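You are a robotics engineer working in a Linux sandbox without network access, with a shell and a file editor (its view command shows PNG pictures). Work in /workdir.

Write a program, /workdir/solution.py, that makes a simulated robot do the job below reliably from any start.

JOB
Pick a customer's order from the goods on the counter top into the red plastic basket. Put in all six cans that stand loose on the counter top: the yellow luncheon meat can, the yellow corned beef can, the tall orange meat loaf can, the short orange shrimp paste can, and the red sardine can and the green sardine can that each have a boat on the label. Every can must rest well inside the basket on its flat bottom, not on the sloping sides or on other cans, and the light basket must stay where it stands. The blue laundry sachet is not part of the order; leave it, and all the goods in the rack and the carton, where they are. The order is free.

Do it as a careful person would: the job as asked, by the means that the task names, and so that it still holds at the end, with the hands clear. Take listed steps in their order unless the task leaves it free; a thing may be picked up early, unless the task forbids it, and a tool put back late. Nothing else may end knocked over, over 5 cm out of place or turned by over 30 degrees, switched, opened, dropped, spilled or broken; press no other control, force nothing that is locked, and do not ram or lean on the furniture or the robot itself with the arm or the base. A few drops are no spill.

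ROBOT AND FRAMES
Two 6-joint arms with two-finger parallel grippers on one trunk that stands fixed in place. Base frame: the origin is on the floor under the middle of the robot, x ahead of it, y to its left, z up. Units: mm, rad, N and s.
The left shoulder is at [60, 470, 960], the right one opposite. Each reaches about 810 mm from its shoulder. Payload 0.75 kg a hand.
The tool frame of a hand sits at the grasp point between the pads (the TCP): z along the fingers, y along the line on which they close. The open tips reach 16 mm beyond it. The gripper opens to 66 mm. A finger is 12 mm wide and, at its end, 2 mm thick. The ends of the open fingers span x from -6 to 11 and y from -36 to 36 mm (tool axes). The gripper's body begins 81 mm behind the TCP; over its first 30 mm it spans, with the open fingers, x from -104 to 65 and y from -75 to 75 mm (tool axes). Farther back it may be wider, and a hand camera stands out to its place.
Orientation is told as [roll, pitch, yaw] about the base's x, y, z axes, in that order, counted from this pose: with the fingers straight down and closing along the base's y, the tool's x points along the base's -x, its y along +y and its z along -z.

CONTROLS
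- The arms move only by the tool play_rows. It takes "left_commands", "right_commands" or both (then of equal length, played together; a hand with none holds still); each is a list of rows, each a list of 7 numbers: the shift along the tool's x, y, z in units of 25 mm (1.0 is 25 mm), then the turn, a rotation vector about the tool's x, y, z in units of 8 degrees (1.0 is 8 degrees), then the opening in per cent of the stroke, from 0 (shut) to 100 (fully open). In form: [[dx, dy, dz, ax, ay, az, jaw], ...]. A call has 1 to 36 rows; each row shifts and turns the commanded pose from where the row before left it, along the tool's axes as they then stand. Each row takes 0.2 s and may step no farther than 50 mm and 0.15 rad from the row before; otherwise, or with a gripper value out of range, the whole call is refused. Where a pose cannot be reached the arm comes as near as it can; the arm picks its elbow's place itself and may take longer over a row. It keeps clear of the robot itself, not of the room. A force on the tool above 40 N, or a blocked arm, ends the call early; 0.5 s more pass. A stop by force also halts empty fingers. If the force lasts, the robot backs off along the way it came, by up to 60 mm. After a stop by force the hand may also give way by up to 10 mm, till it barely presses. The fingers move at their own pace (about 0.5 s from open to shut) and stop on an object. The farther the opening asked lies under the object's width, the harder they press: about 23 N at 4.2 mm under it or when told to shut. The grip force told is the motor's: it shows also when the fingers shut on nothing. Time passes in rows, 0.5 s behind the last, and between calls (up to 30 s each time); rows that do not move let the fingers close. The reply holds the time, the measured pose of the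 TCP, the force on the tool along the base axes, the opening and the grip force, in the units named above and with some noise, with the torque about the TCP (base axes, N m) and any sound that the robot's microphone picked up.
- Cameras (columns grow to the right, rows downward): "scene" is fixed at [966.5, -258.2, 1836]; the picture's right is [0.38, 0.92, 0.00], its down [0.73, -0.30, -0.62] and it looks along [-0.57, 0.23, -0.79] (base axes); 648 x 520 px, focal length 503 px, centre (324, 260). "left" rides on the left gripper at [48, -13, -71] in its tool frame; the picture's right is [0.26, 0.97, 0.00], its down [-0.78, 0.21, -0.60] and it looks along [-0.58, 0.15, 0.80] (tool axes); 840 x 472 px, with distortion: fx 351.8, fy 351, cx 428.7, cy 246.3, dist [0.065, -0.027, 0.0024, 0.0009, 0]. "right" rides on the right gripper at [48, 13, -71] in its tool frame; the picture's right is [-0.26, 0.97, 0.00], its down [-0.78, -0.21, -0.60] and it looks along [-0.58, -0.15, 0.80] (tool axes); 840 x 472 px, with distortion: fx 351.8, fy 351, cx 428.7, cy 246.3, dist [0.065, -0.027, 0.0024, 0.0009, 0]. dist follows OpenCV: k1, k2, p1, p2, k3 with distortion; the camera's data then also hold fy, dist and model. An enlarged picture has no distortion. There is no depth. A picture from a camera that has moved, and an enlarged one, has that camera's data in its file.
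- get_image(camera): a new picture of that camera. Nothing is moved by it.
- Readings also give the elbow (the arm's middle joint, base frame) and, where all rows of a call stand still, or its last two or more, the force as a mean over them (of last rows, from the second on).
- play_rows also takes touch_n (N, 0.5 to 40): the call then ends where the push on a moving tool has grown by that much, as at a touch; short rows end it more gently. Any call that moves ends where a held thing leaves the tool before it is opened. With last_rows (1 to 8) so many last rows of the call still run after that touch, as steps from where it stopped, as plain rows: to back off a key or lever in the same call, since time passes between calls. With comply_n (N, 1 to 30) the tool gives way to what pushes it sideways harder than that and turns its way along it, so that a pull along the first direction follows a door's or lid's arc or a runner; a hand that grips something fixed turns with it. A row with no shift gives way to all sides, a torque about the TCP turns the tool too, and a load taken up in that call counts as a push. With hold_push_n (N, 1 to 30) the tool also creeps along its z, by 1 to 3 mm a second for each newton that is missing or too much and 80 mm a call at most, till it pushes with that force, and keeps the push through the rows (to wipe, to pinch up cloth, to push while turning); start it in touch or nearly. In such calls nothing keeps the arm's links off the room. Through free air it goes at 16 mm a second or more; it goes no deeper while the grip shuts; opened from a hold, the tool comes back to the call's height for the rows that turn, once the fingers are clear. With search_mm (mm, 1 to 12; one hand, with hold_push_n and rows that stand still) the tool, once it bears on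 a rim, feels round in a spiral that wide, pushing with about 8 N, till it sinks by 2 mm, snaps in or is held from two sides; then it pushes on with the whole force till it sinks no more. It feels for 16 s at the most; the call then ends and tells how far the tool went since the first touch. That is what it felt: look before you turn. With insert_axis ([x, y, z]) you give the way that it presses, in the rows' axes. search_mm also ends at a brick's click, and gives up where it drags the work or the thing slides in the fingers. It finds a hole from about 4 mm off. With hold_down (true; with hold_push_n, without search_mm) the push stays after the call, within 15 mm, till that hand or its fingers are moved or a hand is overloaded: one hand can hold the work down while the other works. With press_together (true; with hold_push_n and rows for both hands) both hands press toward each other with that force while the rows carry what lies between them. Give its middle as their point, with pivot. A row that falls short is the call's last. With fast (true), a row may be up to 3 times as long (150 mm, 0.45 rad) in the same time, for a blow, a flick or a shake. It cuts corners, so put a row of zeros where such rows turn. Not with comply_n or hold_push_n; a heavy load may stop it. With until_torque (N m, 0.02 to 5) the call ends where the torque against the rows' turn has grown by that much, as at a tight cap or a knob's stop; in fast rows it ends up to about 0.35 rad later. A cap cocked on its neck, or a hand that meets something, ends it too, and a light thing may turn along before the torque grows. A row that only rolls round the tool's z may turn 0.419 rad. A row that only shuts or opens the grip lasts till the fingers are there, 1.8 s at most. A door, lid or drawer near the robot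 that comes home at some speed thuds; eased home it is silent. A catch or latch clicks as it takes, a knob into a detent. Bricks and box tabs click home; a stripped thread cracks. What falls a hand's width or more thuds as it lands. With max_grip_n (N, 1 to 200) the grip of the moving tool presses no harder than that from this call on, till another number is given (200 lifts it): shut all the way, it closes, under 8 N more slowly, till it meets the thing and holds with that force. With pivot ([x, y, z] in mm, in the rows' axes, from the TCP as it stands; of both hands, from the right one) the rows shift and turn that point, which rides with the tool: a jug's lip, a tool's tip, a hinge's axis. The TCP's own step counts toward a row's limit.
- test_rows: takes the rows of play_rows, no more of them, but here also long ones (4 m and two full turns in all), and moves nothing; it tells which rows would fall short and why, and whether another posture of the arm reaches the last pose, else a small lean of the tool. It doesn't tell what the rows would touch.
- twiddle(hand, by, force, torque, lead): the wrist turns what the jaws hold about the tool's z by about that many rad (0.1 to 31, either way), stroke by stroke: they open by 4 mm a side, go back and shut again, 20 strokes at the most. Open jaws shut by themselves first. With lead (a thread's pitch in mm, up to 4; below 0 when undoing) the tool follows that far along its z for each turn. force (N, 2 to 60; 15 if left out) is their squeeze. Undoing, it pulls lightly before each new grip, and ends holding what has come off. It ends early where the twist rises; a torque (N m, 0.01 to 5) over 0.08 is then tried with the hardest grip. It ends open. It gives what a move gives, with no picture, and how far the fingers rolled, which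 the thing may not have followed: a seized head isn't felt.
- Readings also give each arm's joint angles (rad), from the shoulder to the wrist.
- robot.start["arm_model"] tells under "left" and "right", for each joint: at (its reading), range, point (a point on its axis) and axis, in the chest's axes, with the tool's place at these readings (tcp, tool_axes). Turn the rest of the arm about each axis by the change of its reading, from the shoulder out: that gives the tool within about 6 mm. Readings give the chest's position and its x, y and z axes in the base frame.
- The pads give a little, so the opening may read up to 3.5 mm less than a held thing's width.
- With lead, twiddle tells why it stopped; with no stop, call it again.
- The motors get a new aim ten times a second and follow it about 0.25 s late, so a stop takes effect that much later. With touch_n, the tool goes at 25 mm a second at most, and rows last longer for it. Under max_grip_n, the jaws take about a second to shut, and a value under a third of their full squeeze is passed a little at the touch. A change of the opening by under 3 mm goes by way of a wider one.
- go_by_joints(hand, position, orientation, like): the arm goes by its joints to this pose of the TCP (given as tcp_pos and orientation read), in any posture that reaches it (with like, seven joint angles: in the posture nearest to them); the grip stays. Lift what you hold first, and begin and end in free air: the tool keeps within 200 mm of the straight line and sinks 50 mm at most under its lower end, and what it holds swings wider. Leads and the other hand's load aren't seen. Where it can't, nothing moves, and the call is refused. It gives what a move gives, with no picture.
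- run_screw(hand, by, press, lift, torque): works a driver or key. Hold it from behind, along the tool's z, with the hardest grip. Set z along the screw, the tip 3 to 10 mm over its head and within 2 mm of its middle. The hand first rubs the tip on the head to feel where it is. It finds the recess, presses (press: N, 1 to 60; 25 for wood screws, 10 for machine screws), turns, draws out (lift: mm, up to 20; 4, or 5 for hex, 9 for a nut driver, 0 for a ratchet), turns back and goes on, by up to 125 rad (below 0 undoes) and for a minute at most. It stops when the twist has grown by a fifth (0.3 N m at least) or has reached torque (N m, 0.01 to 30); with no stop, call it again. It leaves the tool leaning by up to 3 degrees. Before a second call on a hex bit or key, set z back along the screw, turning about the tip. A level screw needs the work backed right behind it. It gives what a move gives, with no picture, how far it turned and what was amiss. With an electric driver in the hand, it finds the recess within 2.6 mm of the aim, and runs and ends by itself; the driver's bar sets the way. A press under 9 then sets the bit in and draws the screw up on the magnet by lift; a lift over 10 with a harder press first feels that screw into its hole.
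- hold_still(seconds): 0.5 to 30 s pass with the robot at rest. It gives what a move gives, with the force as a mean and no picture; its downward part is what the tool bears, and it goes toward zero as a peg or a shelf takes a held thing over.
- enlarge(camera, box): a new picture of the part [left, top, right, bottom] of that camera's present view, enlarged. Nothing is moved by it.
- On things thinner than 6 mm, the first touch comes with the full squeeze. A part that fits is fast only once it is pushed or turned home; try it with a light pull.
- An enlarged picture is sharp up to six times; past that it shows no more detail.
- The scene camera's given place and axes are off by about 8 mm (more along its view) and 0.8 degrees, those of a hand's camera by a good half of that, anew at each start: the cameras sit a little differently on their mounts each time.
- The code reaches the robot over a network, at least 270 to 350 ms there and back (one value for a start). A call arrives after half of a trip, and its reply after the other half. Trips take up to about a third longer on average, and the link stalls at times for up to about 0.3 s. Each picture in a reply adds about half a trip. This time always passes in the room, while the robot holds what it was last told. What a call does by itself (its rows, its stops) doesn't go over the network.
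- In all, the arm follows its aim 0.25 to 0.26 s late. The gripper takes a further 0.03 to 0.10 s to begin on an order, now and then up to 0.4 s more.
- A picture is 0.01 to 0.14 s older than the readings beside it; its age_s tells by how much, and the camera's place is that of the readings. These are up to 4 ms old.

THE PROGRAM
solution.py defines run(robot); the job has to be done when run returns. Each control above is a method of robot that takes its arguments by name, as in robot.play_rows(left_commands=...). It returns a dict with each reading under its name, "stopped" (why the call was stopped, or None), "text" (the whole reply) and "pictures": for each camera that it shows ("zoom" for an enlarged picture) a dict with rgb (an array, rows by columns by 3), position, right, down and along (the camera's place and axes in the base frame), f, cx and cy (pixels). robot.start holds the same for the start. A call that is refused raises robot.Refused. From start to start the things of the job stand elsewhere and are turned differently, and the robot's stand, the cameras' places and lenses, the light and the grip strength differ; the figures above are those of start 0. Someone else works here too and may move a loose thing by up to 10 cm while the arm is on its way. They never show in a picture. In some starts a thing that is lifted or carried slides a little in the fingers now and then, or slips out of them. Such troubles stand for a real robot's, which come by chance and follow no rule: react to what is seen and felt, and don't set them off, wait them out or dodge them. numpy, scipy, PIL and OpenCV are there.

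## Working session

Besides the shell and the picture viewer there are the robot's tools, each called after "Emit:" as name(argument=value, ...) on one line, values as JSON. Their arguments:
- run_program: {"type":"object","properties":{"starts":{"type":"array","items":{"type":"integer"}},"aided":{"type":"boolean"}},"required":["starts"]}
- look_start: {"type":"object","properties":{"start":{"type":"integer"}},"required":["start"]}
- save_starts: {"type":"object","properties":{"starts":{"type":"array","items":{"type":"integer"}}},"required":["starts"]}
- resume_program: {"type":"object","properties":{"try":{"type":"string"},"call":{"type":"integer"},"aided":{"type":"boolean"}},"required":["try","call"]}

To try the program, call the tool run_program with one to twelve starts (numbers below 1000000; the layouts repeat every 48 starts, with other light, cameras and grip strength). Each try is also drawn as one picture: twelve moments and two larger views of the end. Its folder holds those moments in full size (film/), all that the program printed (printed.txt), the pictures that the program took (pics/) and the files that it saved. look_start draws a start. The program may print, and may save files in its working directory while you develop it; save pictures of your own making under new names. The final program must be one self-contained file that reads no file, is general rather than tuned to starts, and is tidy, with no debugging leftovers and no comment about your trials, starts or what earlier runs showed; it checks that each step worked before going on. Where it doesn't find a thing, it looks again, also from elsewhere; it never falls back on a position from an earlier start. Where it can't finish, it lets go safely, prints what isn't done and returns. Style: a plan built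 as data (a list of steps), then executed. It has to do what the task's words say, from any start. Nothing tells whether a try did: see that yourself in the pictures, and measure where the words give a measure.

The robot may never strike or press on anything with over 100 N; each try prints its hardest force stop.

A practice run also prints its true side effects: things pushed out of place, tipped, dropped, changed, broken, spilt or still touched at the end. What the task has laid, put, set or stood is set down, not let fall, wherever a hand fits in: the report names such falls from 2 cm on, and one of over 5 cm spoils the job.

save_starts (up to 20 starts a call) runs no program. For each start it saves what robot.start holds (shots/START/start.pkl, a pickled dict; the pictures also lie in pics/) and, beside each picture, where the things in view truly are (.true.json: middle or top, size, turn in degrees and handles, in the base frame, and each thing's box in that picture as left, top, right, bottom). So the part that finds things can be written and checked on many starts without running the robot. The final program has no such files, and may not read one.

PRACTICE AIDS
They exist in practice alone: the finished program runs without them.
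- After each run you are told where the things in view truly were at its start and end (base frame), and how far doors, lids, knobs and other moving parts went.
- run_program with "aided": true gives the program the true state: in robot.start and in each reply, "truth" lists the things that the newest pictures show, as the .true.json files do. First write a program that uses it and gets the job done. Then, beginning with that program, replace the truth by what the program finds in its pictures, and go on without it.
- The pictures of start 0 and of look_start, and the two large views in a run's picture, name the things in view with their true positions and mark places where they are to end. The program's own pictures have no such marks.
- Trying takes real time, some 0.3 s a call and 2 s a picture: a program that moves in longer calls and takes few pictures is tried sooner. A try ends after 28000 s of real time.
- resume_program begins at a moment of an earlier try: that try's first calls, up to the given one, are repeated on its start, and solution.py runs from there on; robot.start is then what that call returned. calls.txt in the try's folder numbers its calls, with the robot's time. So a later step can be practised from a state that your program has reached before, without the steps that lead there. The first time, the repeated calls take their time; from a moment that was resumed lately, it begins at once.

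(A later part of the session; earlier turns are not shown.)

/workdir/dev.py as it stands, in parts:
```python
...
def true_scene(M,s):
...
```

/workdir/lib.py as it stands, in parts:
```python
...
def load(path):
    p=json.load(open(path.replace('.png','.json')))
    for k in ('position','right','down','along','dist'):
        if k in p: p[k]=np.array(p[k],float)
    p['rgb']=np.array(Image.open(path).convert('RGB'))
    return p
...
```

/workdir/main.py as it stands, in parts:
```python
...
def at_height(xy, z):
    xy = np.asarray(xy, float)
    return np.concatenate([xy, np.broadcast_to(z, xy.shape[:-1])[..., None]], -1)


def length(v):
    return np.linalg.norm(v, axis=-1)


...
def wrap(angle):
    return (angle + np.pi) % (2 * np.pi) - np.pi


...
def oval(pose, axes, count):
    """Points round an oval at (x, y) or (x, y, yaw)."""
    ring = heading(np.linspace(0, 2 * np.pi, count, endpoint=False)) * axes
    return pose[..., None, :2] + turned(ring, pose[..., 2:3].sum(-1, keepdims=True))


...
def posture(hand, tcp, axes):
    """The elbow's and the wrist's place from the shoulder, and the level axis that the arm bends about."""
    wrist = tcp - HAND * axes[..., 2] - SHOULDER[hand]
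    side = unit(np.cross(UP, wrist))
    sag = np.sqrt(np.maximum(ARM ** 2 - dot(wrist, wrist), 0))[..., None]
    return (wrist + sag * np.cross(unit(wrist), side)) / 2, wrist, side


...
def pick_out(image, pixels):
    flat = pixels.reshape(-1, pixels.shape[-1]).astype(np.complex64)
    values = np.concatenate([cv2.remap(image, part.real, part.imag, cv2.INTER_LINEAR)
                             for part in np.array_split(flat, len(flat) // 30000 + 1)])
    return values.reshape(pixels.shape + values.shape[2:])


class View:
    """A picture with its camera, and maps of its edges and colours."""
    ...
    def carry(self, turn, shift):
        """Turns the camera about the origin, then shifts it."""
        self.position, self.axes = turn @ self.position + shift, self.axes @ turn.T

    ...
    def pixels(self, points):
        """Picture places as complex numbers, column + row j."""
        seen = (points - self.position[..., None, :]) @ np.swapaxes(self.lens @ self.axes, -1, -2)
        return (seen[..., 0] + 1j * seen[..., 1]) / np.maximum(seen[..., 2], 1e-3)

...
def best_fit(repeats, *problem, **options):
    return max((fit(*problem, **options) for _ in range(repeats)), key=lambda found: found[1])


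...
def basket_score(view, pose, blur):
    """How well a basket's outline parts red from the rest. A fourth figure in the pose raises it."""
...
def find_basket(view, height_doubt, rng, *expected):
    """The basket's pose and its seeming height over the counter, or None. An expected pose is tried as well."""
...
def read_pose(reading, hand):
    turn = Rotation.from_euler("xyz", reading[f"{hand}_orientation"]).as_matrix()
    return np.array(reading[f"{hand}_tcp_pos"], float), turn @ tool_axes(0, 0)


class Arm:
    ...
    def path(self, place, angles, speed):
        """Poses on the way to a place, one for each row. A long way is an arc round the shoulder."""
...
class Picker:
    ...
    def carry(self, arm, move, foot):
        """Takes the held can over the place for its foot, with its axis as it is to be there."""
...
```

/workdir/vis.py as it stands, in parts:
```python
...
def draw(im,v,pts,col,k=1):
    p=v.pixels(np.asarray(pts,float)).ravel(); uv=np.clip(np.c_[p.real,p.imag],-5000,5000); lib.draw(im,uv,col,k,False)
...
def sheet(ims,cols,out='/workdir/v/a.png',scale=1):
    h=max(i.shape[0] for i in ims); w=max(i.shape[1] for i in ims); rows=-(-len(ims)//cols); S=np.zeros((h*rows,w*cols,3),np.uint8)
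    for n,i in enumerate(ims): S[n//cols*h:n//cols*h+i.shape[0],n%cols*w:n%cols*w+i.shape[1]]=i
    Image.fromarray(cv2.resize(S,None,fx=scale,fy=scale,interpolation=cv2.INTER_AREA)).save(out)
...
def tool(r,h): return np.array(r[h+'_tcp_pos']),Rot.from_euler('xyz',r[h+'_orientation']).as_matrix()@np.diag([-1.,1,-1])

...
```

Emit:
save_starts(starts=[500060,500061,500062,500063,500064,500065,500066,500067,500068,500069,500070,500071,500072,500073,500074,500075,500076,500077,500078,500079])

```text
shots/500060: start.pkl, pics/000_scene.true.json, pics/000_right.true.json, pics/000_left.true.json
shots/500061: start.pkl, pics/000_scene.true.json, pics/000_right.true.json, pics/000_left.true.json
shots/500062: start.pkl, pics/000_scene.true.json, pics/000_right.true.json, pics/000_left.true.json
shots/500063: start.pkl, pics/000_scene.true.json, pics/000_right.true.json, pics/000_left.true.json
shots/500064: start.pkl, pics/000_scene.true.json, pics/000_right.true.json, pics/000_left.true.json
shots/500065: start.pkl, pics/000_scene.true.json, pics/000_right.true.json, pics/000_left.true.json
shots/500066: start.pkl, pics/000_scene.true.json, pics/000_right.true.json, pics/000_left.true.json
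shots/500067: start.pkl, pics/000_scene.true.json, pics/000_right.true.json, pics/000_left.true.json
shots/500068: start.pkl, pics/000_scene.true.json, pics/000_right.true.json, pics/000_left.true.json
shots/500069: start.pkl, pics/000_scene.true.json, pics/000_right.true.json, pics/000_left.true.json
shots/500070: start.pkl, pics/000_scene.true.json, pics/000_right.true.json, pics/000_left.true.json
shots/500071: start.pkl, pics/000_scene.true.json, pics/000_right.true.json, pics/000_left.true.json
shots/500072: start.pkl, pics/000_scene.true.json, pics/000_right.true.json, pics/000_left.true.json
shots/500073: start.pkl, pics/000_scene.true.json, pics/000_right.true.json, pics/000_left.true.json
shots/500074: start.pkl, pics/000_scene.true.json, pics/000_right.true.json, pics/000_left.true.json
shots/500075: start.pkl, pics/000_scene.true.json, pics/000_right.true.json, pics/000_left.true.json
shots/500076: start.pkl, pics/000_scene.true.json, pics/000_right.true.json, pics/000_left.true.json
shots/500077: start.pkl, pics/000_scene.true.json, pics/000_right.true.json, pics/000_left.true.json
shots/500078: start.pkl, pics/000_scene.true.json, pics/000_right.true.json, pics/000_left.true.json
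shots/500079: start.pkl, pics/000_scene.true.json, pics/000_right.true.json, pics/000_left.true.json
```

Emit:
save_starts(starts=[500080,500081,500082,500083,500084,500085,500086,500087,500088,500089,500090,500091,500092,500093,500094,500095,500096,500097,500098,500099])

```text
shots/500080: start.pkl, pics/000_scene.true.json, pics/000_right.true.json, pics/000_left.true.json
shots/500081: start.pkl, pics/000_scene.true.json, pics/000_right.true.json, pics/000_left.true.json
shots/500082: start.pkl, pics/000_scene.true.json, pics/000_right.true.json, pics/000_left.true.json
shots/500083: start.pkl, pics/000_scene.true.json, pics/000_right.true.json, pics/000_left.true.json
shots/500084: start.pkl, pics/000_scene.true.json, pics/000_right.true.json, pics/000_left.true.json
shots/500085: start.pkl, pics/000_scene.true.json, pics/000_right.true.json, pics/000_left.true.json
shots/500086: start.pkl, pics/000_scene.true.json, pics/000_right.true.json, pics/000_left.true.json
shots/500087: start.pkl, pics/000_scene.true.json, pics/000_right.true.json, pics/000_left.true.json
shots/500088: start.pkl, pics/000_scene.true.json, pics/000_right.true.json, pics/000_left.true.json
shots/500089: start.pkl, pics/000_scene.true.json, pics/000_right.true.json, pics/000_left.true.json
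shots/500090: start.pkl, pics/000_scene.true.json, pics/000_right.true.json, pics/000_left.true.json
shots/500091: start.pkl, pics/000_scene.true.json, pics/000_right.true.json, pics/000_left.true.json
shots/500092: start.pkl, pics/000_scene.true.json, pics/000_right.true.json, pics/000_left.true.json
shots/500093: start.pkl, pics/000_scene.true.json, pics/000_right.true.json, pics/000_left.true.json
shots/500094: start.pkl, pics/000_scene.true.json, pics/000_right.true.json, pics/000_left.true.json
shots/500095: start.pkl, pics/000_scene.true.json, pics/000_right.true.json, pics/000_left.true.json
shots/500096: start.pkl, pics/000_scene.true.json, pics/000_right.true.json, pics/000_left.true.json
shots/500097: start.pkl, pics/000_scene.true.json, pics/000_right.true.json, pics/000_left.true.json
shots/500098: start.pkl, pics/000_scene.true.json, pics/000_right.true.json, pics/000_left.true.json
shots/500099: start.pkl, pics/000_scene.true.json, pics/000_right.true.json, pics/000_left.true.json
```

```bash
cd /workdir; grep -n "" runs/045_start901504/notes.txt | cut -c1-210 | sed -n '/MOVE 12/,$p' | grep -v "PLAN" | head -50
cat > t/fs.py <<'E'
import sys; sys.path.insert(0,'/workdir')
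from vis import *
run=sys.argv[1]; L=pickle.load(open(f'/workdir/runs/{run}/log.pkl','rb'))
for e in L:
    r=e['reply']
    if r.get('stopped'):
        h='left' if 'left' in r['stopped'] else 'right'
        p,T=tool(r,h); print(e['n'],h,p,'span %.0f'%M.length(M.posture(h,p,T)[1]),'F',r[h+'_contact_force'],'q',r[h+'_joint angles'],'w',r[h+'_grip_width'])
E
python t/fs.py 045_start901504
```

```text
39:MOVE 125 t240 left red[531, 265] [-10.  53.   0.] -> red[511, -65]P [-50.  53.   0.] depth 14.0 0.0  
40:   loc 127 d11 clear 0.74 moved [-4.5  1.2 -1.8] lid-tcp [ 81.6   1.9 -97.6] err [-2.2 -1.8 -1.7] ('seen-true', array([11.5, 11.3, -2.1]))
41:   loc 132 d7 clear 0.77 moved [0.  6.9 1.7] lid-tcp [ 12.6   7.9 -26.3] err [-0.2 -1.4  0.4] ('seen-true', array([11.4, 19. , -0.3]))
42:   loc 134 d4 clear 0.79 moved [ 0.6  0.3 -0.6] lid-tcp [ 14.2   0.2 -31.5] err [-0.8 -1.2  2.3] ('seen-true', array([12.1, 19.3, -0.9]))
43:   loc 136 d4 clear 0.72 moved [ 0.6 -0.3  1. ] lid-tcp [ 0.1  0.3 15.7] err [-0.4 -1.9  1.6] ('seen-true', array([11.9, 19.3,  0.1]))
44:   shut 137 w 52.4 F [-1.1  2.4  4.6]
45:   load 139 clear 0.87 foot moved [ 0.5  0.7 -0. ] axis [ 0.1 -0.8 -0. ]  err [-3.2  0.   0.3] w 52.4 ('true-read', array([ -9.8, -18.6,   1.8]), 'tilt', 0)
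46:   load 141 clear 0.82 foot moved [ 1.5 -0.5  0.2] axis [-0.8 -0.3 -0. ]  err [0.1 2.4 0.3] w 52.4 ('true-read', array([-22.7, -16.1,  -4.5]), 'tilt', 3)
47:   STOP 144 stopped in row 4 (left hand): the force on the tool passed its limit at 40 N (the readings are from after the stop); the commanded pose is now the measured one []
48:   STOP 146 stopped in row 1 (left hand): the force on the tool passed its limit at 40 N (the readings are from after the stop); the commanded pose is now the measured one []
49:   STOP 148 stopped in row 2 (left hand): the force on the tool passed its limit at 40 N (the readings are from after the stop); the commanded pose is now the measured one []
50:   STOP 151 stopped in row 3 (left hand): the force on the tool passed its limit at 40 N (the readings are from after the stop); the commanded pose is now the measured one []
51:   STOP 153 stopped in row 3 (left hand): the force on the tool passed its limit at 40 N (the readings are from after the stop); the commanded pose is now the measured one []
52:   load 156 clear 0.81 foot moved [ 1.8 -1.4  0.2] axis [-0.6 -0.1  0. ]  err [-1.8  1.1 -1.8] w 52.4 ('true-read', array([-21. , -17.7,  -2.9]), 'tilt', 0)
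53:   open 157 place [530.  -59.7 926.3] err [ 0.5 -1.3  7.5] F [ 6.8 -8.3  9.5]
54:SURVEY 168 t317 cpu92 red[510, -66]P e11; yellow[485, -131]P e11; green[420, -141]P e11; orange[488, -400] e10; yellow[508, 142] e8; short[496, 1]P e11 | scores [1.03, 1.03, 0.99, 0.89, 0.88, 0.65]
55:MOVE 168 t317 left yellow[508, 142] [-40.  28.   0.] -> yellow[433, -17]P [-40.  28.   0.] depth 14.0 0.0  
56:   loc 170 d11 clear 0.71 moved [-2.2 -0.4 -1. ] lid-tcp [ 83.6  -0.8 -98.1] err [-0.7 -0.5 -0.4] ('seen-true', array([13.1, 11.2, -1.3]))
57:   loc 175 d7 clear 0.66 moved [4.8 2.6 0.8] lid-tcp [  9.3   4.7 -29. ] err [0.  2.5 0.5] ('seen-true', array([16.9, 13.7, -0.4]))
58:   loc 177 d4 clear 0.64 moved [-0.1 -0.5 -0.4] lid-tcp [  7.1   3.5 -28. ] err [-1.8 -0.7 -2.3] ('seen-true', array([16.9, 13.3, -0.8]))
59:   loc 179 d4 clear 0.63 moved [-0.4  0.2 -0.7] lid-tcp [  5.7   0.  -31.5] err [-0.6 -1.3 -2. ] ('seen-true', array([16.2, 13.7, -1.5]))
60:   loc 181 d4 clear 0.61 moved [-0.1 -0.2  3.3] lid-tcp [ 1.2 -0.9 16.1] err [-0.5 -0.  -0.8] ('seen-true', array([16.1, 14.4,  1.8]))
61:   shut 182 w 52.7 F [ 5.9 -3.3 10.6]
62:   load 184 clear 0.63 foot moved [-0.7 -0.3 -0.3] axis [ 0.7  0.7 -0. ]  err [-0.4 -0.3  1.8] w 52.7 ('true-read', array([-14.4, -15.5,  -2.4]), 'tilt', 0)
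63:   load 186 clear 0.84 foot moved [ 0.6 -0.7 -0.3] axis [-1.8  1.7 -0.2]  err [-0.2  1.  -1.2] w 52.7 ('true-read', array([-21. , -12.3,  -2.5]), 'tilt', 6)
64:   load 191 clear 0.52 foot moved [-0.3  0.1  0. ] axis [ 0.7  0.4 -0. ]  err [-1.   0.1 -1.1] w 52.7 ('true-read', array([-19.2, -14.1,  -2.6]), 'tilt', 2)
65:   open 192 place [451.8 -11.8 925.5] err [ 2.6 -0.9  7.4] F [ 15.6 -21.   13.3]
66:   STOP 196 stopped in row 1 (left hand): the force on the tool passed its limit at 40 N (the readings are from after the stop); the commanded pose is now the measured one []
67:SURVEY 204 t375 cpu105 yellow[485, -131]P e12; red[509, -66]P e11; green[420, -141]P e11; orange[488, -400] e10; yellow[433, -13]P e12; short[496, 1]P e11 | scores [1.02, 0.99, 0.99, 0.89, 0.76, 0.65]
68:MOVE 204 t375 right orange[488, -400] [10. 20.  0.] -> orange[412, -77]P [100.  20.   0.] depth 14.0 0.0  
69:   loc 206 d11 clear 0.67 moved [ 5.3 -1.4 -1.6] lid-tcp [  90.4   -5.  -103.3] err [-0.9  2.6  4.2] ('seen-true', array([-6.1,  4.4, -1.9]))
70:   loc 211 d7 clear 0.63 moved [2.4 0.2 0.1] lid-tcp [  7.6   0.8 -33.4] err [-0.2  1.8  2.2] ('seen-true', array([-5.1,  4.4, -1.7]))
71:   loc 213 d4 clear 0.54 moved [-1.2  1.   2.4] lid-tcp [-0.7  2.3 16.9] err [0.2 0.8 1.7] ('seen-true', array([-6.6,  5.1,  0.6]))
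72:   shut 214 w 52.6 F [0.7 1.5 7.8]
73:   load 216 clear 0.79 foot moved [ 1.6  0.4 -0.3] axis [-2.7 -0.8  0. ]  err [ 0.6 -0.5  2.5] w 52.6 ('true-read', array([ 8.4, -4.6, -0.5]), 'tilt', 1)
74:   load 218 clear 0.61 foot moved [-0.4  0.9 -0.3] axis [ 0.9  0.3 -0. ]  err [ 3.  -1.3 -0.3] w 52.6 ('true-read', array([ 9.6, -5.1,  1.4]), 'tilt', 3)
75:   load 223 clear 0.35 foot moved [3.2 6.8 0.8] axis [-3.4 -0.6 -0.1]  err [ 1.5 -3.   0.2] w 52.6 ('true-read', array([10.4, -5.1,  0.4]), 'tilt', 3)
76:   open 224 place [398.6 -78.  921.6] err [ 0.7 -0.4  4.8] F [ 8.8  7.6 12.4]
77:SURVEY 234 t428 cpu116 yellow[485, -130]P e12; red[509, -66]P e11; green[420, -141]P e11; orange[411, -73]P e11; yellow[433, -14]P e12; short[496, 1]P e11 | scores [1.01, 1.0, 0.95, 0.86, 0.78, 0.65]
79:END t428 calls 234 cpu 116 [('short', 11.7, 0, 923.0), ('yellow', 7.3, 0, 923.0), ('green', 17.9, 0, 923.0), ('red', 13.5, 0, 923.0), ('yellow', 12.3, 0, 923.0), ('orange', 21.3, 0, 923.0)]
144 left [ 516.7  -63.9 1052.5] span 588 F [-23.0, 24.0, -12.1] q [0.84, 0.759, 0.0, 0.675, 0.115, 0.815, 0.0] w 52.4
146 left [ 516.8  -63.5 1050. ] span 588 F [-4.1, 4.8, -1.9] q [0.84, 0.759, 0.0, 0.682, 0.115, 0.812, 0.0] w 52.4
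148 left [ 516.1  -62.7 1048.5] span 587 F [-11.8, 11.6, -4.4] q [0.84, 0.75, 0.0, 0.703, 0.115, 0.801, -0.002] w 52.4
151 left [ 515.3  -64.1 1047.8] span 585 F [-23.1, 25.6, -12.0] q [0.841, 0.747, 0.0, 0.716, 0.115, 0.785, -0.003] w 52.4
153 left [ 514.   -62.8 1032.6] span 581 F [-23.3, 25.1, -10.4] q [0.841, 0.74, 0.0, 0.773, 0.12, 0.749, -0.007] w 52.4
196 left [ 435.7  -15.1 1093.5] span 595 F [-15.1, 20.8, -14.0] q [0.929, 0.646, 0.0, 0.581, -0.052, 1.374, 0.271] w 66.0
```

```bash
cd /workdir; cat dev.py; cat t/replay.py; cat t/endgap.py
```

```text
import json, numpy as np
KIND={'luncheon meat can':'yellow','corned beef can':'yellow','meat loaf can':'orange','shrimp paste can':'short'}
def carton_of(things):
    for t in things:
        if t['name']=='sardine carton': return np.array(t["centre"][:2])
        if t['name']=='sardine carton front flap': return np.array([t['centre'][0]+112,t["centre"][1]])
        if t['name']=='card drawer': return np.array([t['centre'][0]+257,t["centre"][1]-32])
CARTON={0:(805,400),4:(805,400),5:(755,400),8:(755,400)}
def true_scene(M,s):
    allt=sum((json.load(open(f'/workdir/shots/{s}/pics/000_{c}.true.json'))['things'] for c in ('scene','left','right')),[])
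    b=[t for t in allt if t['name']=='plastic basket'][0]
    cans={(t['name'],*t['centre'][:2]) for t in allt if t['name'].endswith(' can') and 'fish' not in t['name']}
    cs=[M.Can(KIND.get(n,'red' if y>b['centre'][1] else 'green'),np.array([x,y])) for n,x,y in sorted(cans)]
    car=carton_of(allt)
    if car is None and s in CARTON: car=np.array(CARTON[s],float)
    return M.Scene(np.array([*b['centre'][:2],np.radians(b['yaw'])]),cs,car)
"""replays an aided log through main.py as far as the calls agree, and keeps the views that were searched"""
import sys; sys.path.insert(0,'/workdir')
from vis import *
class End(Exception): pass
class Fake:
    class Refused(Exception): pass
    def __init__(s,run):
        s.L=pickle.load(open(f'/workdir/{run}/log.pkl','rb')); s.i=0
        s.F=iter([f for f in sorted(glob.glob(f'/workdir/{run}/pics/*.png'),key=lambda f:int(f.split('/')[-1].split('_')[0])) if '/000_' not in f])
        S=pickle.load(open(f'/workdir/shots/{int(run.split("start")[1])}/start.pkl','rb')); s.start=S
    def __getattr__(s,name):
        def f(**k):
            if s.i>=len(s.L) or s.L[s.i]['call']!=name: raise End
            e=s.L[s.i]; s.i+=1; r=dict(e['reply']); r['pictures']={}
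            for c,p in e['pics'].items(): s.file=next(s.F); r['pictures'][c]={**p,'rgb':np.array(Image.open(s.file).convert('RGB'))}
            return r
        return f
def first_views(run):
    f=f'/workdir/{run}/first.pkl'
    if not os.path.exists(f):
        R=Fake(run); p=M.Picker(R); V=[]; search=p.search
        def spy(view,sightings,phantoms=()):
            V.append((R.file,view.position.copy(),view.axes.copy(),view.lens.copy(),np.float16(view.rgb),{k:m.copy() for k,m in view.maps.items() if not k[1]})); search(view,sightings,phantoms)
        p.search=spy
        try:
            for a in p.arms.values(): a.park()
            p.find_fixtures(); sc=M.replace(p.scene); p.survey()
        except End: pass
        pickle.dump((V,sc.basket,sc.carton),open(f,'wb'))
    V,b,c=pickle.load(open(f,'rb')); out=[]
    for file,pos,axes,lens,rgb,maps in V:
        v=M.View.__new__(M.View); v.position,v.axes,v.lens,v.rgb,v.maps,v.file=pos,axes,lens,np.float32(rgb),maps,file.split('/')[-1]; out.append(v)
    return out,M.Scene(b,[],c)
if __name__=='__main__':
    run='runs/'+sys.argv[1]; true=np.array(eval(sys.argv[2]),float); V,sc=first_views(run); ims=[]
    for v in V:
        v.ignore(M.flap_corners(sc.carton)[0],('flap',1))
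        S=sorted(M.standing_cans(v,sc,{'red'},rng),key=lambda s:-s.score)
        near=[s for s in S if M.length(s.can.xy-true)<15]
        pose,val=M.best_fit(3,lambda xy,b:M.can_score(v,M.Can('red',xy),b),true,(4,4),v.scale(np.r_[true,980]),rng)
        can=M.Can('red',pose); sh=M.CanShape(v,can.lid,can.axis,can.height); parts=[]
        sh.along_outline(lambda c:parts.append((round(float(v.edge(c,.6)),2),round(float(v.colour('flap',c,0)),2))) or 0)
        print(v.file,'found',near and round(near[0].score,2),'others',[(s.can.xy.round().tolist(),round(s.score,2)) for s in S if s not in near][:2],'| at truth',pose-true,'edge %.2f label %.2f red %.2f'%(val,M.label_score(v,can),v.colour('red',sh.label(),.6)),parts)
        k=3; im=canvas(v,k); drawcan(im,v,can.lid,can.axis,can.height,(0,255,255),k); q=M.flap_corners(sc.carton)[0]; draw(im,v,q[[0,1,2,3,0]],(255,255,0),k)
        p=v.pixels(can.middle[None])[0]*k; X,Y=int(np.clip(p.real-200,0,im.shape[1]-400)),int(np.clip(p.imag-200,0,im.shape[0]-400)); ims.append(im[Y:Y+400,X:X+400])
    sheet(ims,4)
import numpy as np
from scipy.spatial import cKDTree
def gaps(name,b,cans):
    a=np.linspace(0,2*np.pi,720); r=np.c_[123*np.cos(a),91*np.sin(a)]
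    y=np.radians(b[2]); R=np.array([[np.cos(y),-np.sin(y)],[np.sin(y),np.cos(y)]])
    r=r@R.T+b[:2]; c=np.array(cans,float)
    d=cKDTree(r).query(c)[0]-27
    dd=np.linalg.norm(c[:,None]-c,axis=-1)+np.eye(6)*999
    print(name,'gap to edge of flat bottom',np.round(d,1),' least can-can gap',round(dd.min()-54,1))
```

```bash
cd /workdir/t; cat > stress.py <<'E'
import sys,time; sys.path.insert(0,'/workdir')
from vis import *
from functools import partial
out={}
part=int(sys.argv[1])
for s in range(500000+part,500100,2):
    S=pickle.load(open(f'/workdir/shots/{s}/start.pkl','rb')); d={}
    for c in ('scene','left','right'):
        p=S['pictures'][c]; rgb=np.float32(p['rgb']); g=rgb.mean(2)
        v=M.View(p); px=M.pick_out(rgb/255,v.pixels(M.COUNTER_SAMPLES))
        bare=px[(px.min(1)>0.55*px.max(1))&(px.max(1)>0.35)&(px[:,0]>px[:,2])]
        hp=g-cv2.GaussianBlur(g,(0,0),1.5)
        gr=lambda b: np.hypot(*np.gradient(cv2.GaussianBlur(g,(0,0),b)))
        a,b=gr(0.6),gr(2.0); m=b>np.percentile(b,99)
        d[c]=dict(n=len(bare),rgb=np.median(bare,0) if len(bare) else np.zeros(3),noise=np.median(abs(hp))*1.48,sharp=np.percentile(a[m]/b[m],90),sat=(rgb.max(2)>=254).mean())
        if c!='scene':
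            tcp,axes=M.read_pose(S,c); v.carry(axes.T,-tcp@axes)
            sh,val=M.best_fit(3,partial(M.finger_score,v),np.zeros(3),(6,6,6),3.5,rng)
            sh2,val2=M.best_fit(3,partial(M.finger_score,v),np.zeros(3),(6,6,6),3.5,rng)
            d[c].update(shift=sh,val=val,rep=M.length(sh-sh2))
        else:
            b=dev.true_scene(M,s).basket; g=M.find_basket(v,12,rng)
            d[c].update(err=None if g is None else np.r_[g[:2]-b[:2],np.degrees(M.wrap(g[2]-b[2])),g[3]],val=0 if g is None else M.basket_score(v,g[None],.6)[0])
    out[s]=d
pickle.dump(out,open(f'stress{part}.pkl','wb'))
E
(OMP_NUM_THREADS=1 python stress.py 0 & OMP_NUM_THREADS=1 python stress.py 1; wait)
cat > stress2.py <<'E'
import pickle,numpy as np
np.set_printoptions(suppress=True,precision=2,linewidth=200)
D={**pickle.load(open('stress0.pkl','rb')),**pickle.load(open('stress1.pkl','rb'))}
def ext(name,f):
    L=sorted((float(f(d)),s) for s,d in D.items()); print('%-18s'%name,'median %.2f'%L[50][0],'low',[(round(a,2),s%1000) for a,s in L[:4]],'high',[(round(a,2),s%1000) for a,s in L[-4:]])
for c in ('scene','left','right'):
    for k in ('n','noise','sharp','sat','val')+(('rep',) if c!='scene' else ()): ext(c+' '+k,lambda d:d[c][k])
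    ext(c+' bright',lambda d:d[c]['rgb'].mean()); ext(c+' r/b',lambda d:d[c]['rgb'][0]/(1e-6+d[c]['rgb'][2])); ext(c+' g/rb',lambda d:d[c]['rgb'][1]*2/(1e-6+d[c]['rgb'][2]+d[c]['rgb'][0]))
    if c!='scene': ext(c+' shift',lambda d:np.linalg.norm(d[c]['shift']))
ext('err',lambda d:np.linalg.norm(d['scene']['err'][:2])); ext('errz',lambda d:d['scene']['err'][3]); ext('yaw',lambda d:(d['scene']['err'][2]+90)%180-90)
print('flipped',[s for s,d in D.items() if abs(d['scene']['err'][2])>90])
E
python stress2.py
```

```text
scene n            median 881.00 low [(503.0, 34), (622.0, 23), (634.0, 36), (639.0, 25)] high [(1037.0, 11), (1041.0, 91), (1046.0, 87), (1049.0, 12)]
scene noise        median 1.34 low [(0.95, 43), (0.96, 36), (0.99, 33), (1.0, 39)] high [(1.7, 27), (1.75, 17), (1.8, 62), (1.99, 67)]
scene sharp        median 2.77 low [(2.41, 88), (2.43, 44), (2.45, 85), (2.46, 64)] high [(3.22, 96), (3.29, 23), (3.3, 45), (3.45, 15)]
scene sat          median 0.01 low [(0.0, 1), (0.0, 3), (0.0, 39), (0.0, 43)] high [(0.1, 72), (0.11, 57), (0.12, 55), (0.12, 10)]
scene val          median 0.75 low [(0.46, 67), (0.52, 62), (0.57, 57), (0.58, 40)] high [(0.88, 82), (0.89, 68), (0.89, 86), (0.89, 75)]
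scene bright       median 0.53 low [(0.43, 3), (0.43, 56), (0.43, 74), (0.43, 92)] high [(0.61, 62), (0.61, 86), (0.62, 67), (0.62, 14)]
scene r/b          median 1.35 low [(1.18, 36), (1.25, 56), (1.25, 53), (1.25, 62)] high [(1.44, 29), (1.46, 47), (1.46, 68), (1.53, 37)]
scene g/rb         median 1.01 low [(0.98, 21), (0.98, 37), (0.99, 65), (0.99, 77)] high [(1.03, 53), (1.03, 52), (1.04, 28), (1.04, 36)]
left n             median 352.00 low [(219.0, 63), (232.0, 79), (232.0, 93), (239.0, 5)] high [(448.0, 97), (465.0, 45), (481.0, 54), (559.0, 56)]
left noise         median 1.21 low [(0.86, 5), (0.9, 93), (0.93, 63), (0.94, 8)] high [(1.42, 16), (1.44, 20), (1.48, 12), (1.54, 94)]
left sharp         median 2.32 low [(1.81, 3), (1.84, 72), (1.86, 15), (1.9, 99)] high [(2.76, 92), (2.78, 57), (2.78, 54), (2.78, 23)]
left sat           median 0.00 low [(0.0, 14), (0.0, 15), (0.0, 25), (0.0, 30)] high [(0.07, 9), (0.1, 74), (0.16, 94), (0.34, 31)]
left val           median 1.71 low [(1.42, 19), (1.43, 85), (1.44, 11), (1.47, 42)] high [(1.93, 77), (1.96, 33), (1.98, 40), (1.98, 28)]
left rep           median 0.01 low [(0.0, 63), (0.0, 40), (0.0, 38), (0.0, 5)] high [(0.03, 22), (0.03, 51), (0.03, 9), (0.03, 79)]
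left bright        median 0.60 low [(0.45, 66), (0.46, 30), (0.48, 38), (0.52, 39)] high [(0.72, 56), (0.72, 94), (0.74, 50), (0.82, 31)]
left r/b           median 1.35 low [(1.14, 54), (1.22, 98), (1.24, 91), (1.24, 82)] high [(1.5, 2), (1.51, 14), (1.53, 86), (1.54, 74)]
left g/rb          median 1.01 low [(0.98, 20), (0.98, 86), (0.98, 74), (0.98, 21)] high [(1.04, 50), (1.04, 29), (1.04, 82), (1.04, 2)]
left shift         median 5.81 low [(1.42, 94), (1.49, 62), (2.22, 58), (2.25, 69)] high [(10.83, 38), (11.09, 20), (11.6, 35), (12.28, 18)]
right n            median 206.00 low [(6.0, 52), (16.0, 0), (16.0, 32), (16.0, 48)] high [(441.0, 31), (461.0, 76), (476.0, 81), (601.0, 25)]
right noise        median 0.89 low [(0.76, 6), (0.77, 40), (0.78, 63), (0.78, 8)] high [(1.14, 82), (1.15, 39), (1.16, 25), (1.19, 76)]
right sharp        median 2.24 low [(1.78, 36), (1.79, 81), (1.85, 90), (1.85, 57)] high [(2.64, 76), (2.67, 17), (2.7, 13), (2.75, 96)]
right sat          median 0.00 low [(0.0, 0), (0.0, 3), (0.0, 4), (0.0, 6)] high [(0.02, 45), (0.07, 25), (0.09, 86), (0.16, 97)]
right val          median 1.71 low [(1.29, 45), (1.29, 36), (1.36, 77), (1.4, 60)] high [(1.87, 24), (1.89, 10), (1.89, 0), (1.89, 65)]
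right rep          median 0.01 low [(0.0, 36), (0.0, 64), (0.0, 12), (0.0, 40)] high [(0.05, 51), (0.05, 19), (0.06, 43), (0.06, 89)]
right bright       median 0.57 low [(0.4, 48), (0.41, 40), (0.41, 8), (0.43, 84)] high [(0.68, 70), (0.71, 11), (0.72, 97), (0.74, 86)]
right r/b          median 1.33 low [(1.16, 45), (1.17, 53), (1.19, 83), (1.2, 22)] high [(1.43, 8), (1.44, 54), (1.46, 65), (1.5, 36)]
right g/rb         median 1.01 low [(0.97, 45), (0.98, 0), (0.99, 81), (1.0, 32)] high [(1.04, 64), (1.04, 22), (1.04, 52), (1.04, 72)]
right shift        median 5.85 low [(1.02, 45), (1.08, 38), (1.38, 29), (1.47, 19)] high [(11.91, 49), (12.01, 6), (12.27, 68), (18.04, 25)]
err                median 12.82 low [(0.31, 11), (2.21, 20), (3.02, 81), (3.15, 26)] high [(29.22, 82), (29.98, 18), (31.65, 70), (39.74, 62)]
errz               median -3.57 low [(-23.35, 76), (-21.84, 52), (-21.38, 3), (-20.91, 58)] high [(15.99, 22), (17.41, 19), (18.68, 63), (19.97, 56)]
yaw                median 0.06 low [(-6.62, 69), (-5.19, 61), (-4.28, 70), (-3.87, 20)] high [(4.06, 32), (4.55, 59), (4.74, 42), (5.04, 72)]
flipped [500006, 500012, 500014, 500020, 500034, 500042, 500044, 500046, 500005, 500013, 500015, 500025, 500029, 500035, 500059, 500069]
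```

```bash
cd /workdir/t; cat > sv.py <<'E'
import sys; sys.path.insert(0,'/workdir')
from vis import *
ims=[]
for s in (500067,500062,500057,500069):
    S=pickle.load(open(f'/workdir/shots/{s}/start.pkl','rb')); v=M.View(S['pictures']['scene']); g=M.find_basket(v,12,rng); k=3
    im=cv2.resize(np.uint8(S['pictures']['scene']['rgb']),None,fx=k,fy=k,interpolation=cv2.INTER_CUBIC)
    red=cv2.resize(np.uint8(np.dstack([v.maps['red',0]/M.MAP_UNIT*255]*3)),None,fx=k,fy=k)
    p=v.pixels(np.r_[g[:2],1000][None])[0]*k; X,Y=int(p.real-200),int(p.imag-180)
    draw(red,v,M.at_height(M.oval(g[:3],M.RIM_AXES,90),M.RIM_Z+g[3]),(0,255,255),k)
    ims+= [im[Y:Y+380,X:X+400],red[Y:Y+380,X:X+400]]
sheet(ims,4)
E
python sv.py
```

```text
(no output)
```

View /workdir/v/a.png

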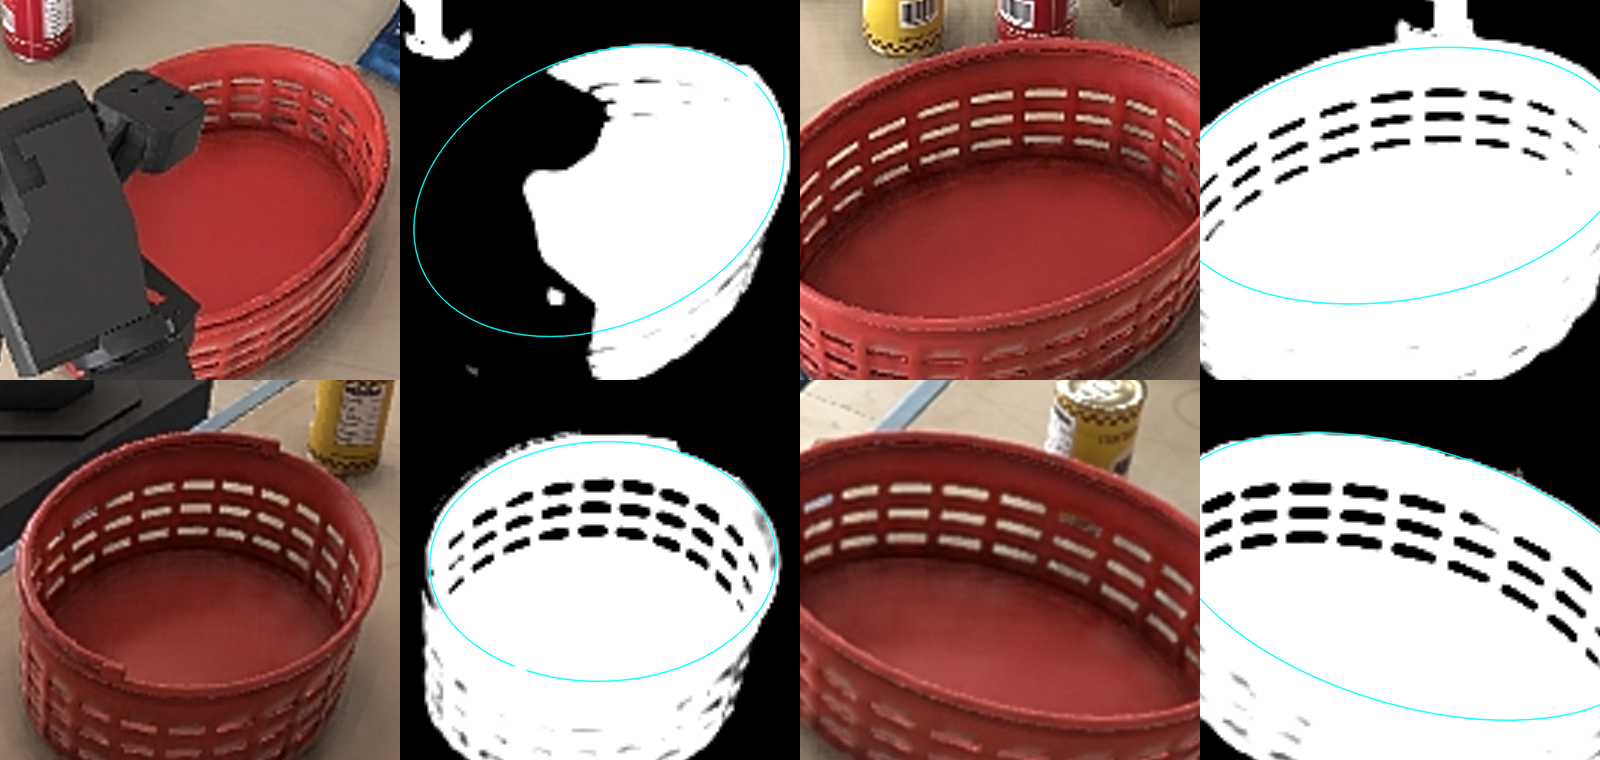

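Emit:
run_program(starts=[500062,500069,500031,500036,500025,500057], aided=true)

```text
start 500062: the program ran to its end; ended at 575 s after 314 calls; force stops 1, the hardest at 40 N; side effects: none; picture: runs/050_start500062/film.png
truly, at the start (base frame, mm): shrimp paste can middle [578.0, -109.0, 947.0], turned 111.0 degrees; plastic basket middle [480.0, 94.0, 963.0], turned -170.0 degrees; luncheon meat can middle [495.0, 326.0, 964.0], turned -113.0 degrees; boat-label sardine can middle [432.0, -193.0, 964.0], turned -80.0 degrees; boat-label sardine can middle [577.0, 298.0, 964.0], turned -180.0 degrees; corned beef can middle [454.0, 416.0, 964.0], turned -166.0 degrees; meat loaf can middle [472.0, -280.0, 964.0], turned -114.0 degrees; red basket handle middle [469.0, 157.0, 1010.0], turned to -0.0 degrees (shut 0.0, open 180.0)
truly, at the end (base frame, mm): shrimp paste can middle [522.0, 53.0, 950.0], turned 82.0 degrees; plastic basket middle [480.0, 94.0, 963.0], turned -170.0 degrees; luncheon meat can middle [400.0, 85.0, 967.0], turned -94.0 degrees; boat-label sardine can middle [568.0, 108.0, 967.0], turned 44.0 degrees; boat-label sardine can middle [454.0, 46.0, 967.0], turned 118.0 degrees; corned beef can middle [513.0, 139.0, 967.0], turned -146.0 degrees; meat loaf can middle [449.0, 132.0, 967.0], turned -77.0 degrees; red basket handle middle [469.0, 157.0, 1010.0], turned to -0.0 degrees (shut 0.0, open 180.0)
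truly, parts that move: red basket handle turns from 0 (shut) to 180 (open) degrees: -0 at the start, -0 to -0 on the way, -0 at the end; sardine carton front flap turns from 0 (shut) to 252 (open) degrees: 248 at the start, 248 to 248 on the way, 248 at the end; sardine carton right flap turns from 0 (shut) to 194 (open) degrees: 186 at the start, 186 to 186 on the way, 186 at the end; card drawer slides from 0 (shut) to 280 (open) mm: 0 at the start, 0 to 0 on the way, 0 at the end; cloth drawer slides from 0 (shut) to 280 (open) mm: 0 at the start, 0 to 0 on the way, 0 at the end; sardine carton left flap turns from 0 (shut) to 194 (open) degrees: 186 at the start, 186 to 186 on the way, 186 at the end
Trouble: the can slipped out of the fingers.
Trouble: the can slipped out of the fingers.

start 500069: the program ran to its end; ended at 495 s after 261 calls; force stops 6, the hardest at 40 N; side effects: none; picture: runs/050_start500069/film.png
truly, at the start (base frame, mm): shrimp paste can middle [612.0, -204.0, 947.0], turned -17.0 degrees; plastic basket middle [504.0, 20.0, 963.0], turned -177.0 degrees; luncheon meat can middle [482.0, 204.0, 964.0], turned 82.0 degrees; boat-label sardine can middle [408.0, -220.0, 964.0], turned -67.0 degrees; boat-label sardine can middle [588.0, 202.0, 964.0], turned 76.0 degrees; corned beef can middle [469.0, 410.0, 964.0], turned 165.0 degrees; meat loaf can middle [479.0, -324.0, 964.0], turned 160.0 degrees; red basket handle middle [501.0, 84.0, 1010.0], turned to -0.0 degrees (shut 0.0, open 180.0); card drawer middle [498.0, 432.0, 848.0], slid to 0.0 (shut 0.0, open 280.0); sardine carton front flap middle [643.0, 400.0, 983.0], turned to 248.0 degrees (shut 0.0, open 252.0); cloth drawer middle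 [498.0, -141.0, 848.0], slid to 0.0 (shut 0.0, open 280.0)
truly, at the end (base frame, mm): shrimp paste can middle [548.0, 64.0, 950.0], turned 39.0 degrees; plastic basket middle [505.0, 20.0, 963.0], turned -177.0 degrees; luncheon meat can middle [590.0, 13.0, 967.0], turned 79.0 degrees; boat-label sardine can middle [463.0, -18.0, 967.0], turned -51.0 degrees; boat-label sardine can middle [534.0, -23.0, 967.0], turned 87.0 degrees; corned beef can middle [420.0, 33.0, 967.0], turned 155.0 degrees; meat loaf can middle [486.0, 47.0, 967.0], turned -180.0 degrees
truly, parts that move: red basket handle turns from 0 (shut) to 180 (open) degrees: -0 at the start, -0 to -0 on the way, -0 at the end; card drawer slides from 0 (shut) to 280 (open) mm: 0 at the start, 0 to 0 on the way, 0 at the end; sardine carton front flap turns from 0 (shut) to 252 (open) degrees: 248 at the start, 248 to 248 on the way, 248 at the end; cloth drawer slides from 0 (shut) to 280 (open) mm: 0 at the start, 0 to 0 on the way, 0 at the end; sardine carton right flap turns from 0 (shut) to 194 (open) degrees: 186 at the start, 186 to 186 on the way, 186 at the end; sardine carton left flap turns from 0 (shut) to 194 (open) degrees: 186 at the start, 186 to 186 on the way, 186 at the end
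Trouble: the can slipped out of the fingers.

start 500031: the program ran to its end; ended at 630 s after 322 calls; force stops 0; side effects: none; picture: runs/050_start500031/film.png
truly, at the start (base frame, mm): shrimp paste can middle [465.0, -233.0, 947.0], turned -80.0 degrees; plastic basket middle [415.0, -16.0, 963.0], turned -163.0 degrees; luncheon meat can middle [298.0, 189.0, 964.0], turned 32.0 degrees; boat-label sardine can middle [313.0, -217.0, 964.0], turned -91.0 degrees; boat-label sardine can middle [646.0, 200.0, 964.0], turned -13.0 degrees; corned beef can middle [343.0, 348.0, 964.0], turned 44.0 degrees; meat loaf can middle [346.0, -339.0, 964.0], turned 4.0 degrees; red basket handle middle [396.0, 45.0, 1010.0], turned to -0.0 degrees (shut 0.0, open 180.0); sardine carton front flap middle [543.0, 400.0, 983.0], turned to 248.0 degrees (shut 0.0, open 252.0); cloth drawer middle [398.0, -141.0, 848.0], slid to 0.0 (shut 0.0, open 280.0); fish-label sardine can middle [598.0, 487.0, 968.0], turned -92.0 degrees; sardine carton left flap middle [655.0, 571.0, 1017.0], turned to 186.0 degrees (shut 0.0, open 194.0); fish-label sardine can middle [655.0, 487.0, 968.0], turned -163.0 degrees; fish-label sardine can middle [655.0, 429.0, 968.0], turned 19.0 degrees; fish-label sardine can middle [655.0, 371.0, 968.0], turned 2.0 degrees; sardine carton middle [655.0, 400.0, 970.0], turned -90.0 degrees
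truly, at the end (base frame, mm): shrimp paste can middle [438.0, 43.0, 950.0], turned -40.0 degrees; plastic basket middle [416.0, -14.0, 963.0], turned -163.0 degrees; luncheon meat can middle [378.0, 13.0, 967.0], turned 22.0 degrees; boat-label sardine can middle [494.0, 15.0, 967.0], turned -110.0 degrees; boat-label sardine can middle [341.0, -35.0, 967.0], turned -154.0 degrees; corned beef can middle [396.0, -68.0, 967.0], turned -6.0 degrees; meat loaf can middle [459.0, -35.0, 967.0], turned 4.0 degrees; red basket handle middle [397.0, 47.0, 1010.0], turned to -0.0 degrees (shut 0.0, open 180.0); cloth drawer middle [398.0, -141.0, 848.0], slid to 0.0 (shut 0.0, open 280.0)
truly, parts that move: red basket handle turns from 0 (shut) to 180 (open) degrees: -0 at the start, -0 to -0 on the way, -0 at the end; sardine carton front flap turns from 0 (shut) to 252 (open) degrees: 248 at the start, 248 to 248.1 on the way, 248.1 at the end; cloth drawer slides from 0 (shut) to 280 (open) mm: 0 at the start, 0 to 0 on the way, 0 at the end; sardine carton left flap turns from 0 (shut) to 194 (open) degrees: 186 at the start, 186 to 186.1 on the way, 186.1 at the end; sardine carton right flap turns from 0 (shut) to 194 (open) degrees: 186 at the start, 57 to 186.2 on the way, 186.2 at the end; card drawer slides from 0 (shut) to 280 (open) mm: 0 at the start, 0 to 0 on the way, 0 at the end; sardine carton back flap turns from 0 (shut) to 196 (open) degrees: 192.1 at the start, 192.1 to 192.2 on the way, 192.2 at the end

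start 500036: the program ran to its end; ended at 382 s after 215 calls; force stops 0; side effects: none; picture: runs/050_start500036/film.png
truly, at the start (base frame, mm): shrimp paste can middle [614.0, -267.0, 947.0], turned -47.0 degrees; plastic basket middle [519.0, -8.0, 963.0], turned -170.0 degrees; luncheon meat can middle [523.0, 167.0, 964.0], turned -91.0 degrees; boat-label sardine can middle [419.0, -175.0, 964.0], turned -178.0 degrees; boat-label sardine can middle [694.0, 287.0, 964.0], turned -114.0 degrees; corned beef can middle [416.0, 359.0, 964.0], turned -58.0 degrees; meat loaf can middle [444.0, -284.0, 964.0], turned -87.0 degrees; card drawer middle [548.0, 582.0, 848.0], slid to 0.0 (shut 0.0, open 280.0)
truly, at the end (base frame, mm): shrimp paste can middle [573.0, 41.0, 950.0], turned -68.0 degrees; plastic basket middle [518.0, -8.0, 963.0], turned -171.0 degrees; luncheon meat can middle [589.0, -19.0, 967.0], turned -81.0 degrees; boat-label sardine can middle [472.0, -56.0, 967.0], turned -148.0 degrees; boat-label sardine can middle [532.0, -26.0, 967.0], turned -155.0 degrees; corned beef can middle [502.0, 39.0, 967.0], turned -108.0 degrees; meat loaf can middle [448.0, 9.0, 967.0], turned -44.0 degrees
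truly, parts that move: card drawer slides from 0 (shut) to 280 (open) mm: 0 at the start, 0 to 0 on the way, 0 at the end; red basket handle turns from 0 (shut) to 180 (open) degrees: -0 at the start, -0 to -0 on the way, -0 at the end; cloth drawer slides from 0 (shut) to 280 (open) mm: 0 at the start, 0 to 0 on the way, 0 at the end; sardine carton right flap turns from 0 (shut) to 194 (open) degrees: 186 at the start, 186 to 186 on the way, 186 at the end; sardine carton front flap turns from 0 (shut) to 252 (open) degrees: 248 at the start, 248 to 248 on the way, 248 at the end; sardine carton back flap turns from 0 (shut) to 196 (open) degrees: 192 at the start, 192 to 192 on the way, 192 at the end

start 500025: the program ran to its end; ended at 449 s after 247 calls; force stops 0; side effects: none; picture: runs/050_start500025/film.png
truly, at the start (base frame, mm): shrimp paste can middle [543.0, -225.0, 947.0], turned -43.0 degrees; plastic basket middle [510.0, 63.0, 963.0], turned 180.0 degrees; luncheon meat can middle [409.0, 240.0, 964.0], turned 94.0 degrees; boat-label sardine can middle [416.0, -275.0, 964.0], turned -14.0 degrees; boat-label sardine can middle [524.0, 221.0, 964.0], turned -96.0 degrees; corned beef can middle [390.0, 332.0, 964.0], turned 134.0 degrees; meat loaf can middle [493.0, -433.0, 964.0], turned -24.0 degrees; card drawer middle [498.0, 432.0, 848.0], slid to 0.0 (shut 0.0, open 280.0); sardine carton front flap middle [643.0, 400.0, 983.0], turned to 248.0 degrees (shut 0.0, open 252.0); red basket handle middle [510.0, 127.0, 1010.0], turned to -0.0 degrees (shut 0.0, open 180.0); cloth drawer middle [498.0, -141.0, 848.0], slid to 0.0 (shut 0.0, open 280.0)
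truly, at the end (base frame, mm): shrimp paste can middle [543.0, 11.0, 950.0], turned -63.0 degrees; plastic basket middle [510.0, 63.0, 963.0], turned 180.0 degrees; luncheon meat can middle [423.0, 71.0, 967.0], turned 114.0 degrees; boat-label sardine can middle [482.0, 107.0, 967.0], turned 5.0 degrees; boat-label sardine can middle [541.0, 88.0, 967.0], turned -57.0 degrees; corned beef can middle [597.0, 52.0, 967.0], turned 135.0 degrees; meat loaf can middle [479.0, 35.0, 967.0], turned 47.0 degrees
truly, parts that move: card drawer slides from 0 (shut) to 280 (open) mm: 0 at the start, 0 to 0 on the way, 0 at the end; sardine carton front flap turns from 0 (shut) to 252 (open) degrees: 248 at the start, 248 to 248 on the way, 248 at the end; red basket handle turns from 0 (shut) to 180 (open) degrees: -0 at the start, -0 to -0 on the way, -0 at the end; cloth drawer slides from 0 (shut) to 280 (open) mm: 0 at the start, 0 to 0 on the way, 0 at the end; sardine carton right flap turns from 0 (shut) to 194 (open) degrees: 186 at the start, 186 to 186 on the way, 186 at the end; sardine carton left flap turns from 0 (shut) to 194 (open) degrees: 186 at the start, 186 to 186 on the way, 186 at the end; sardine carton back flap turns from 0 (shut) to 196 (open) degrees: 192 at the start, 192 to 192 on the way, 192 at the end

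start 500057: the program ran to its end; ended at 524 s after 273 calls; force stops 0; side effects: none; picture: runs/050_start500057/film.png
truly, at the start (base frame, mm): shrimp paste can middle [434.0, -74.0, 947.0], turned 122.0 degrees; plastic basket middle [449.0, 147.0, 963.0], turned -76.0 degrees; luncheon meat can middle [393.0, 431.0, 964.0], turned 164.0 degrees; boat-label sardine can middle [316.0, -120.0, 964.0], turned 85.0 degrees; boat-label sardine can middle [517.0, 427.0, 964.0], turned -73.0 degrees; corned beef can middle [477.0, 528.0, 964.0], turned -67.0 degrees; meat loaf can middle [347.0, -304.0, 964.0], turned -81.0 degrees; red basket handle middle [387.0, 131.0, 1010.0], turned to -0.0 degrees (shut 0.0, open 180.0); sardine carton front flap middle [593.0, 400.0, 983.0], turned to 248.0 degrees (shut 0.0, open 252.0); card drawer middle [448.0, 432.0, 848.0], slid to 0.0 (shut 0.0, open 280.0); price card middle [630.0, -350.0, 920.0], turned -82.0 degrees
truly, at the end (base frame, mm): shrimp paste can middle [507.0, 112.0, 950.0], turned 102.0 degrees; plastic basket middle [451.0, 146.0, 963.0], turned -76.0 degrees; luncheon meat can middle [422.0, 106.0, 967.0], turned 94.0 degrees; boat-label sardine can middle [459.0, 63.0, 967.0], turned 55.0 degrees; boat-label sardine can middle [401.0, 175.0, 967.0], turned -82.0 degrees; corned beef can middle [484.0, 171.0, 967.0], turned -108.0 degrees; meat loaf can middle [444.0, 225.0, 967.0], turned 49.0 degrees; red basket handle middle [389.0, 130.0, 1010.0], turned to -0.0 degrees (shut 0.0, open 180.0)
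truly, parts that move: red basket handle turns from 0 (shut) to 180 (open) degrees: -0 at the start, -0 to -0 on the way, -0 at the end; sardine carton front flap turns from 0 (shut) to 252 (open) degrees: 248 at the start, 248 to 248 on the way, 248 at the end; card drawer slides from 0 (shut) to 280 (open) mm: 0 at the start, 0 to 0 on the way, 0 at the end; sardine carton right flap turns from 0 (shut) to 194 (open) degrees: 186 at the start, 186 to 186 on the way, 186 at the end; cloth drawer slides from 0 (shut) to 280 (open) mm: 0 at the start, 0 to 0 on the way, 0 at the end; sardine carton left flap turns from 0 (shut) to 194 (open) degrees: 186 at the start, 186 to 186 on the way, 186 at the end
```

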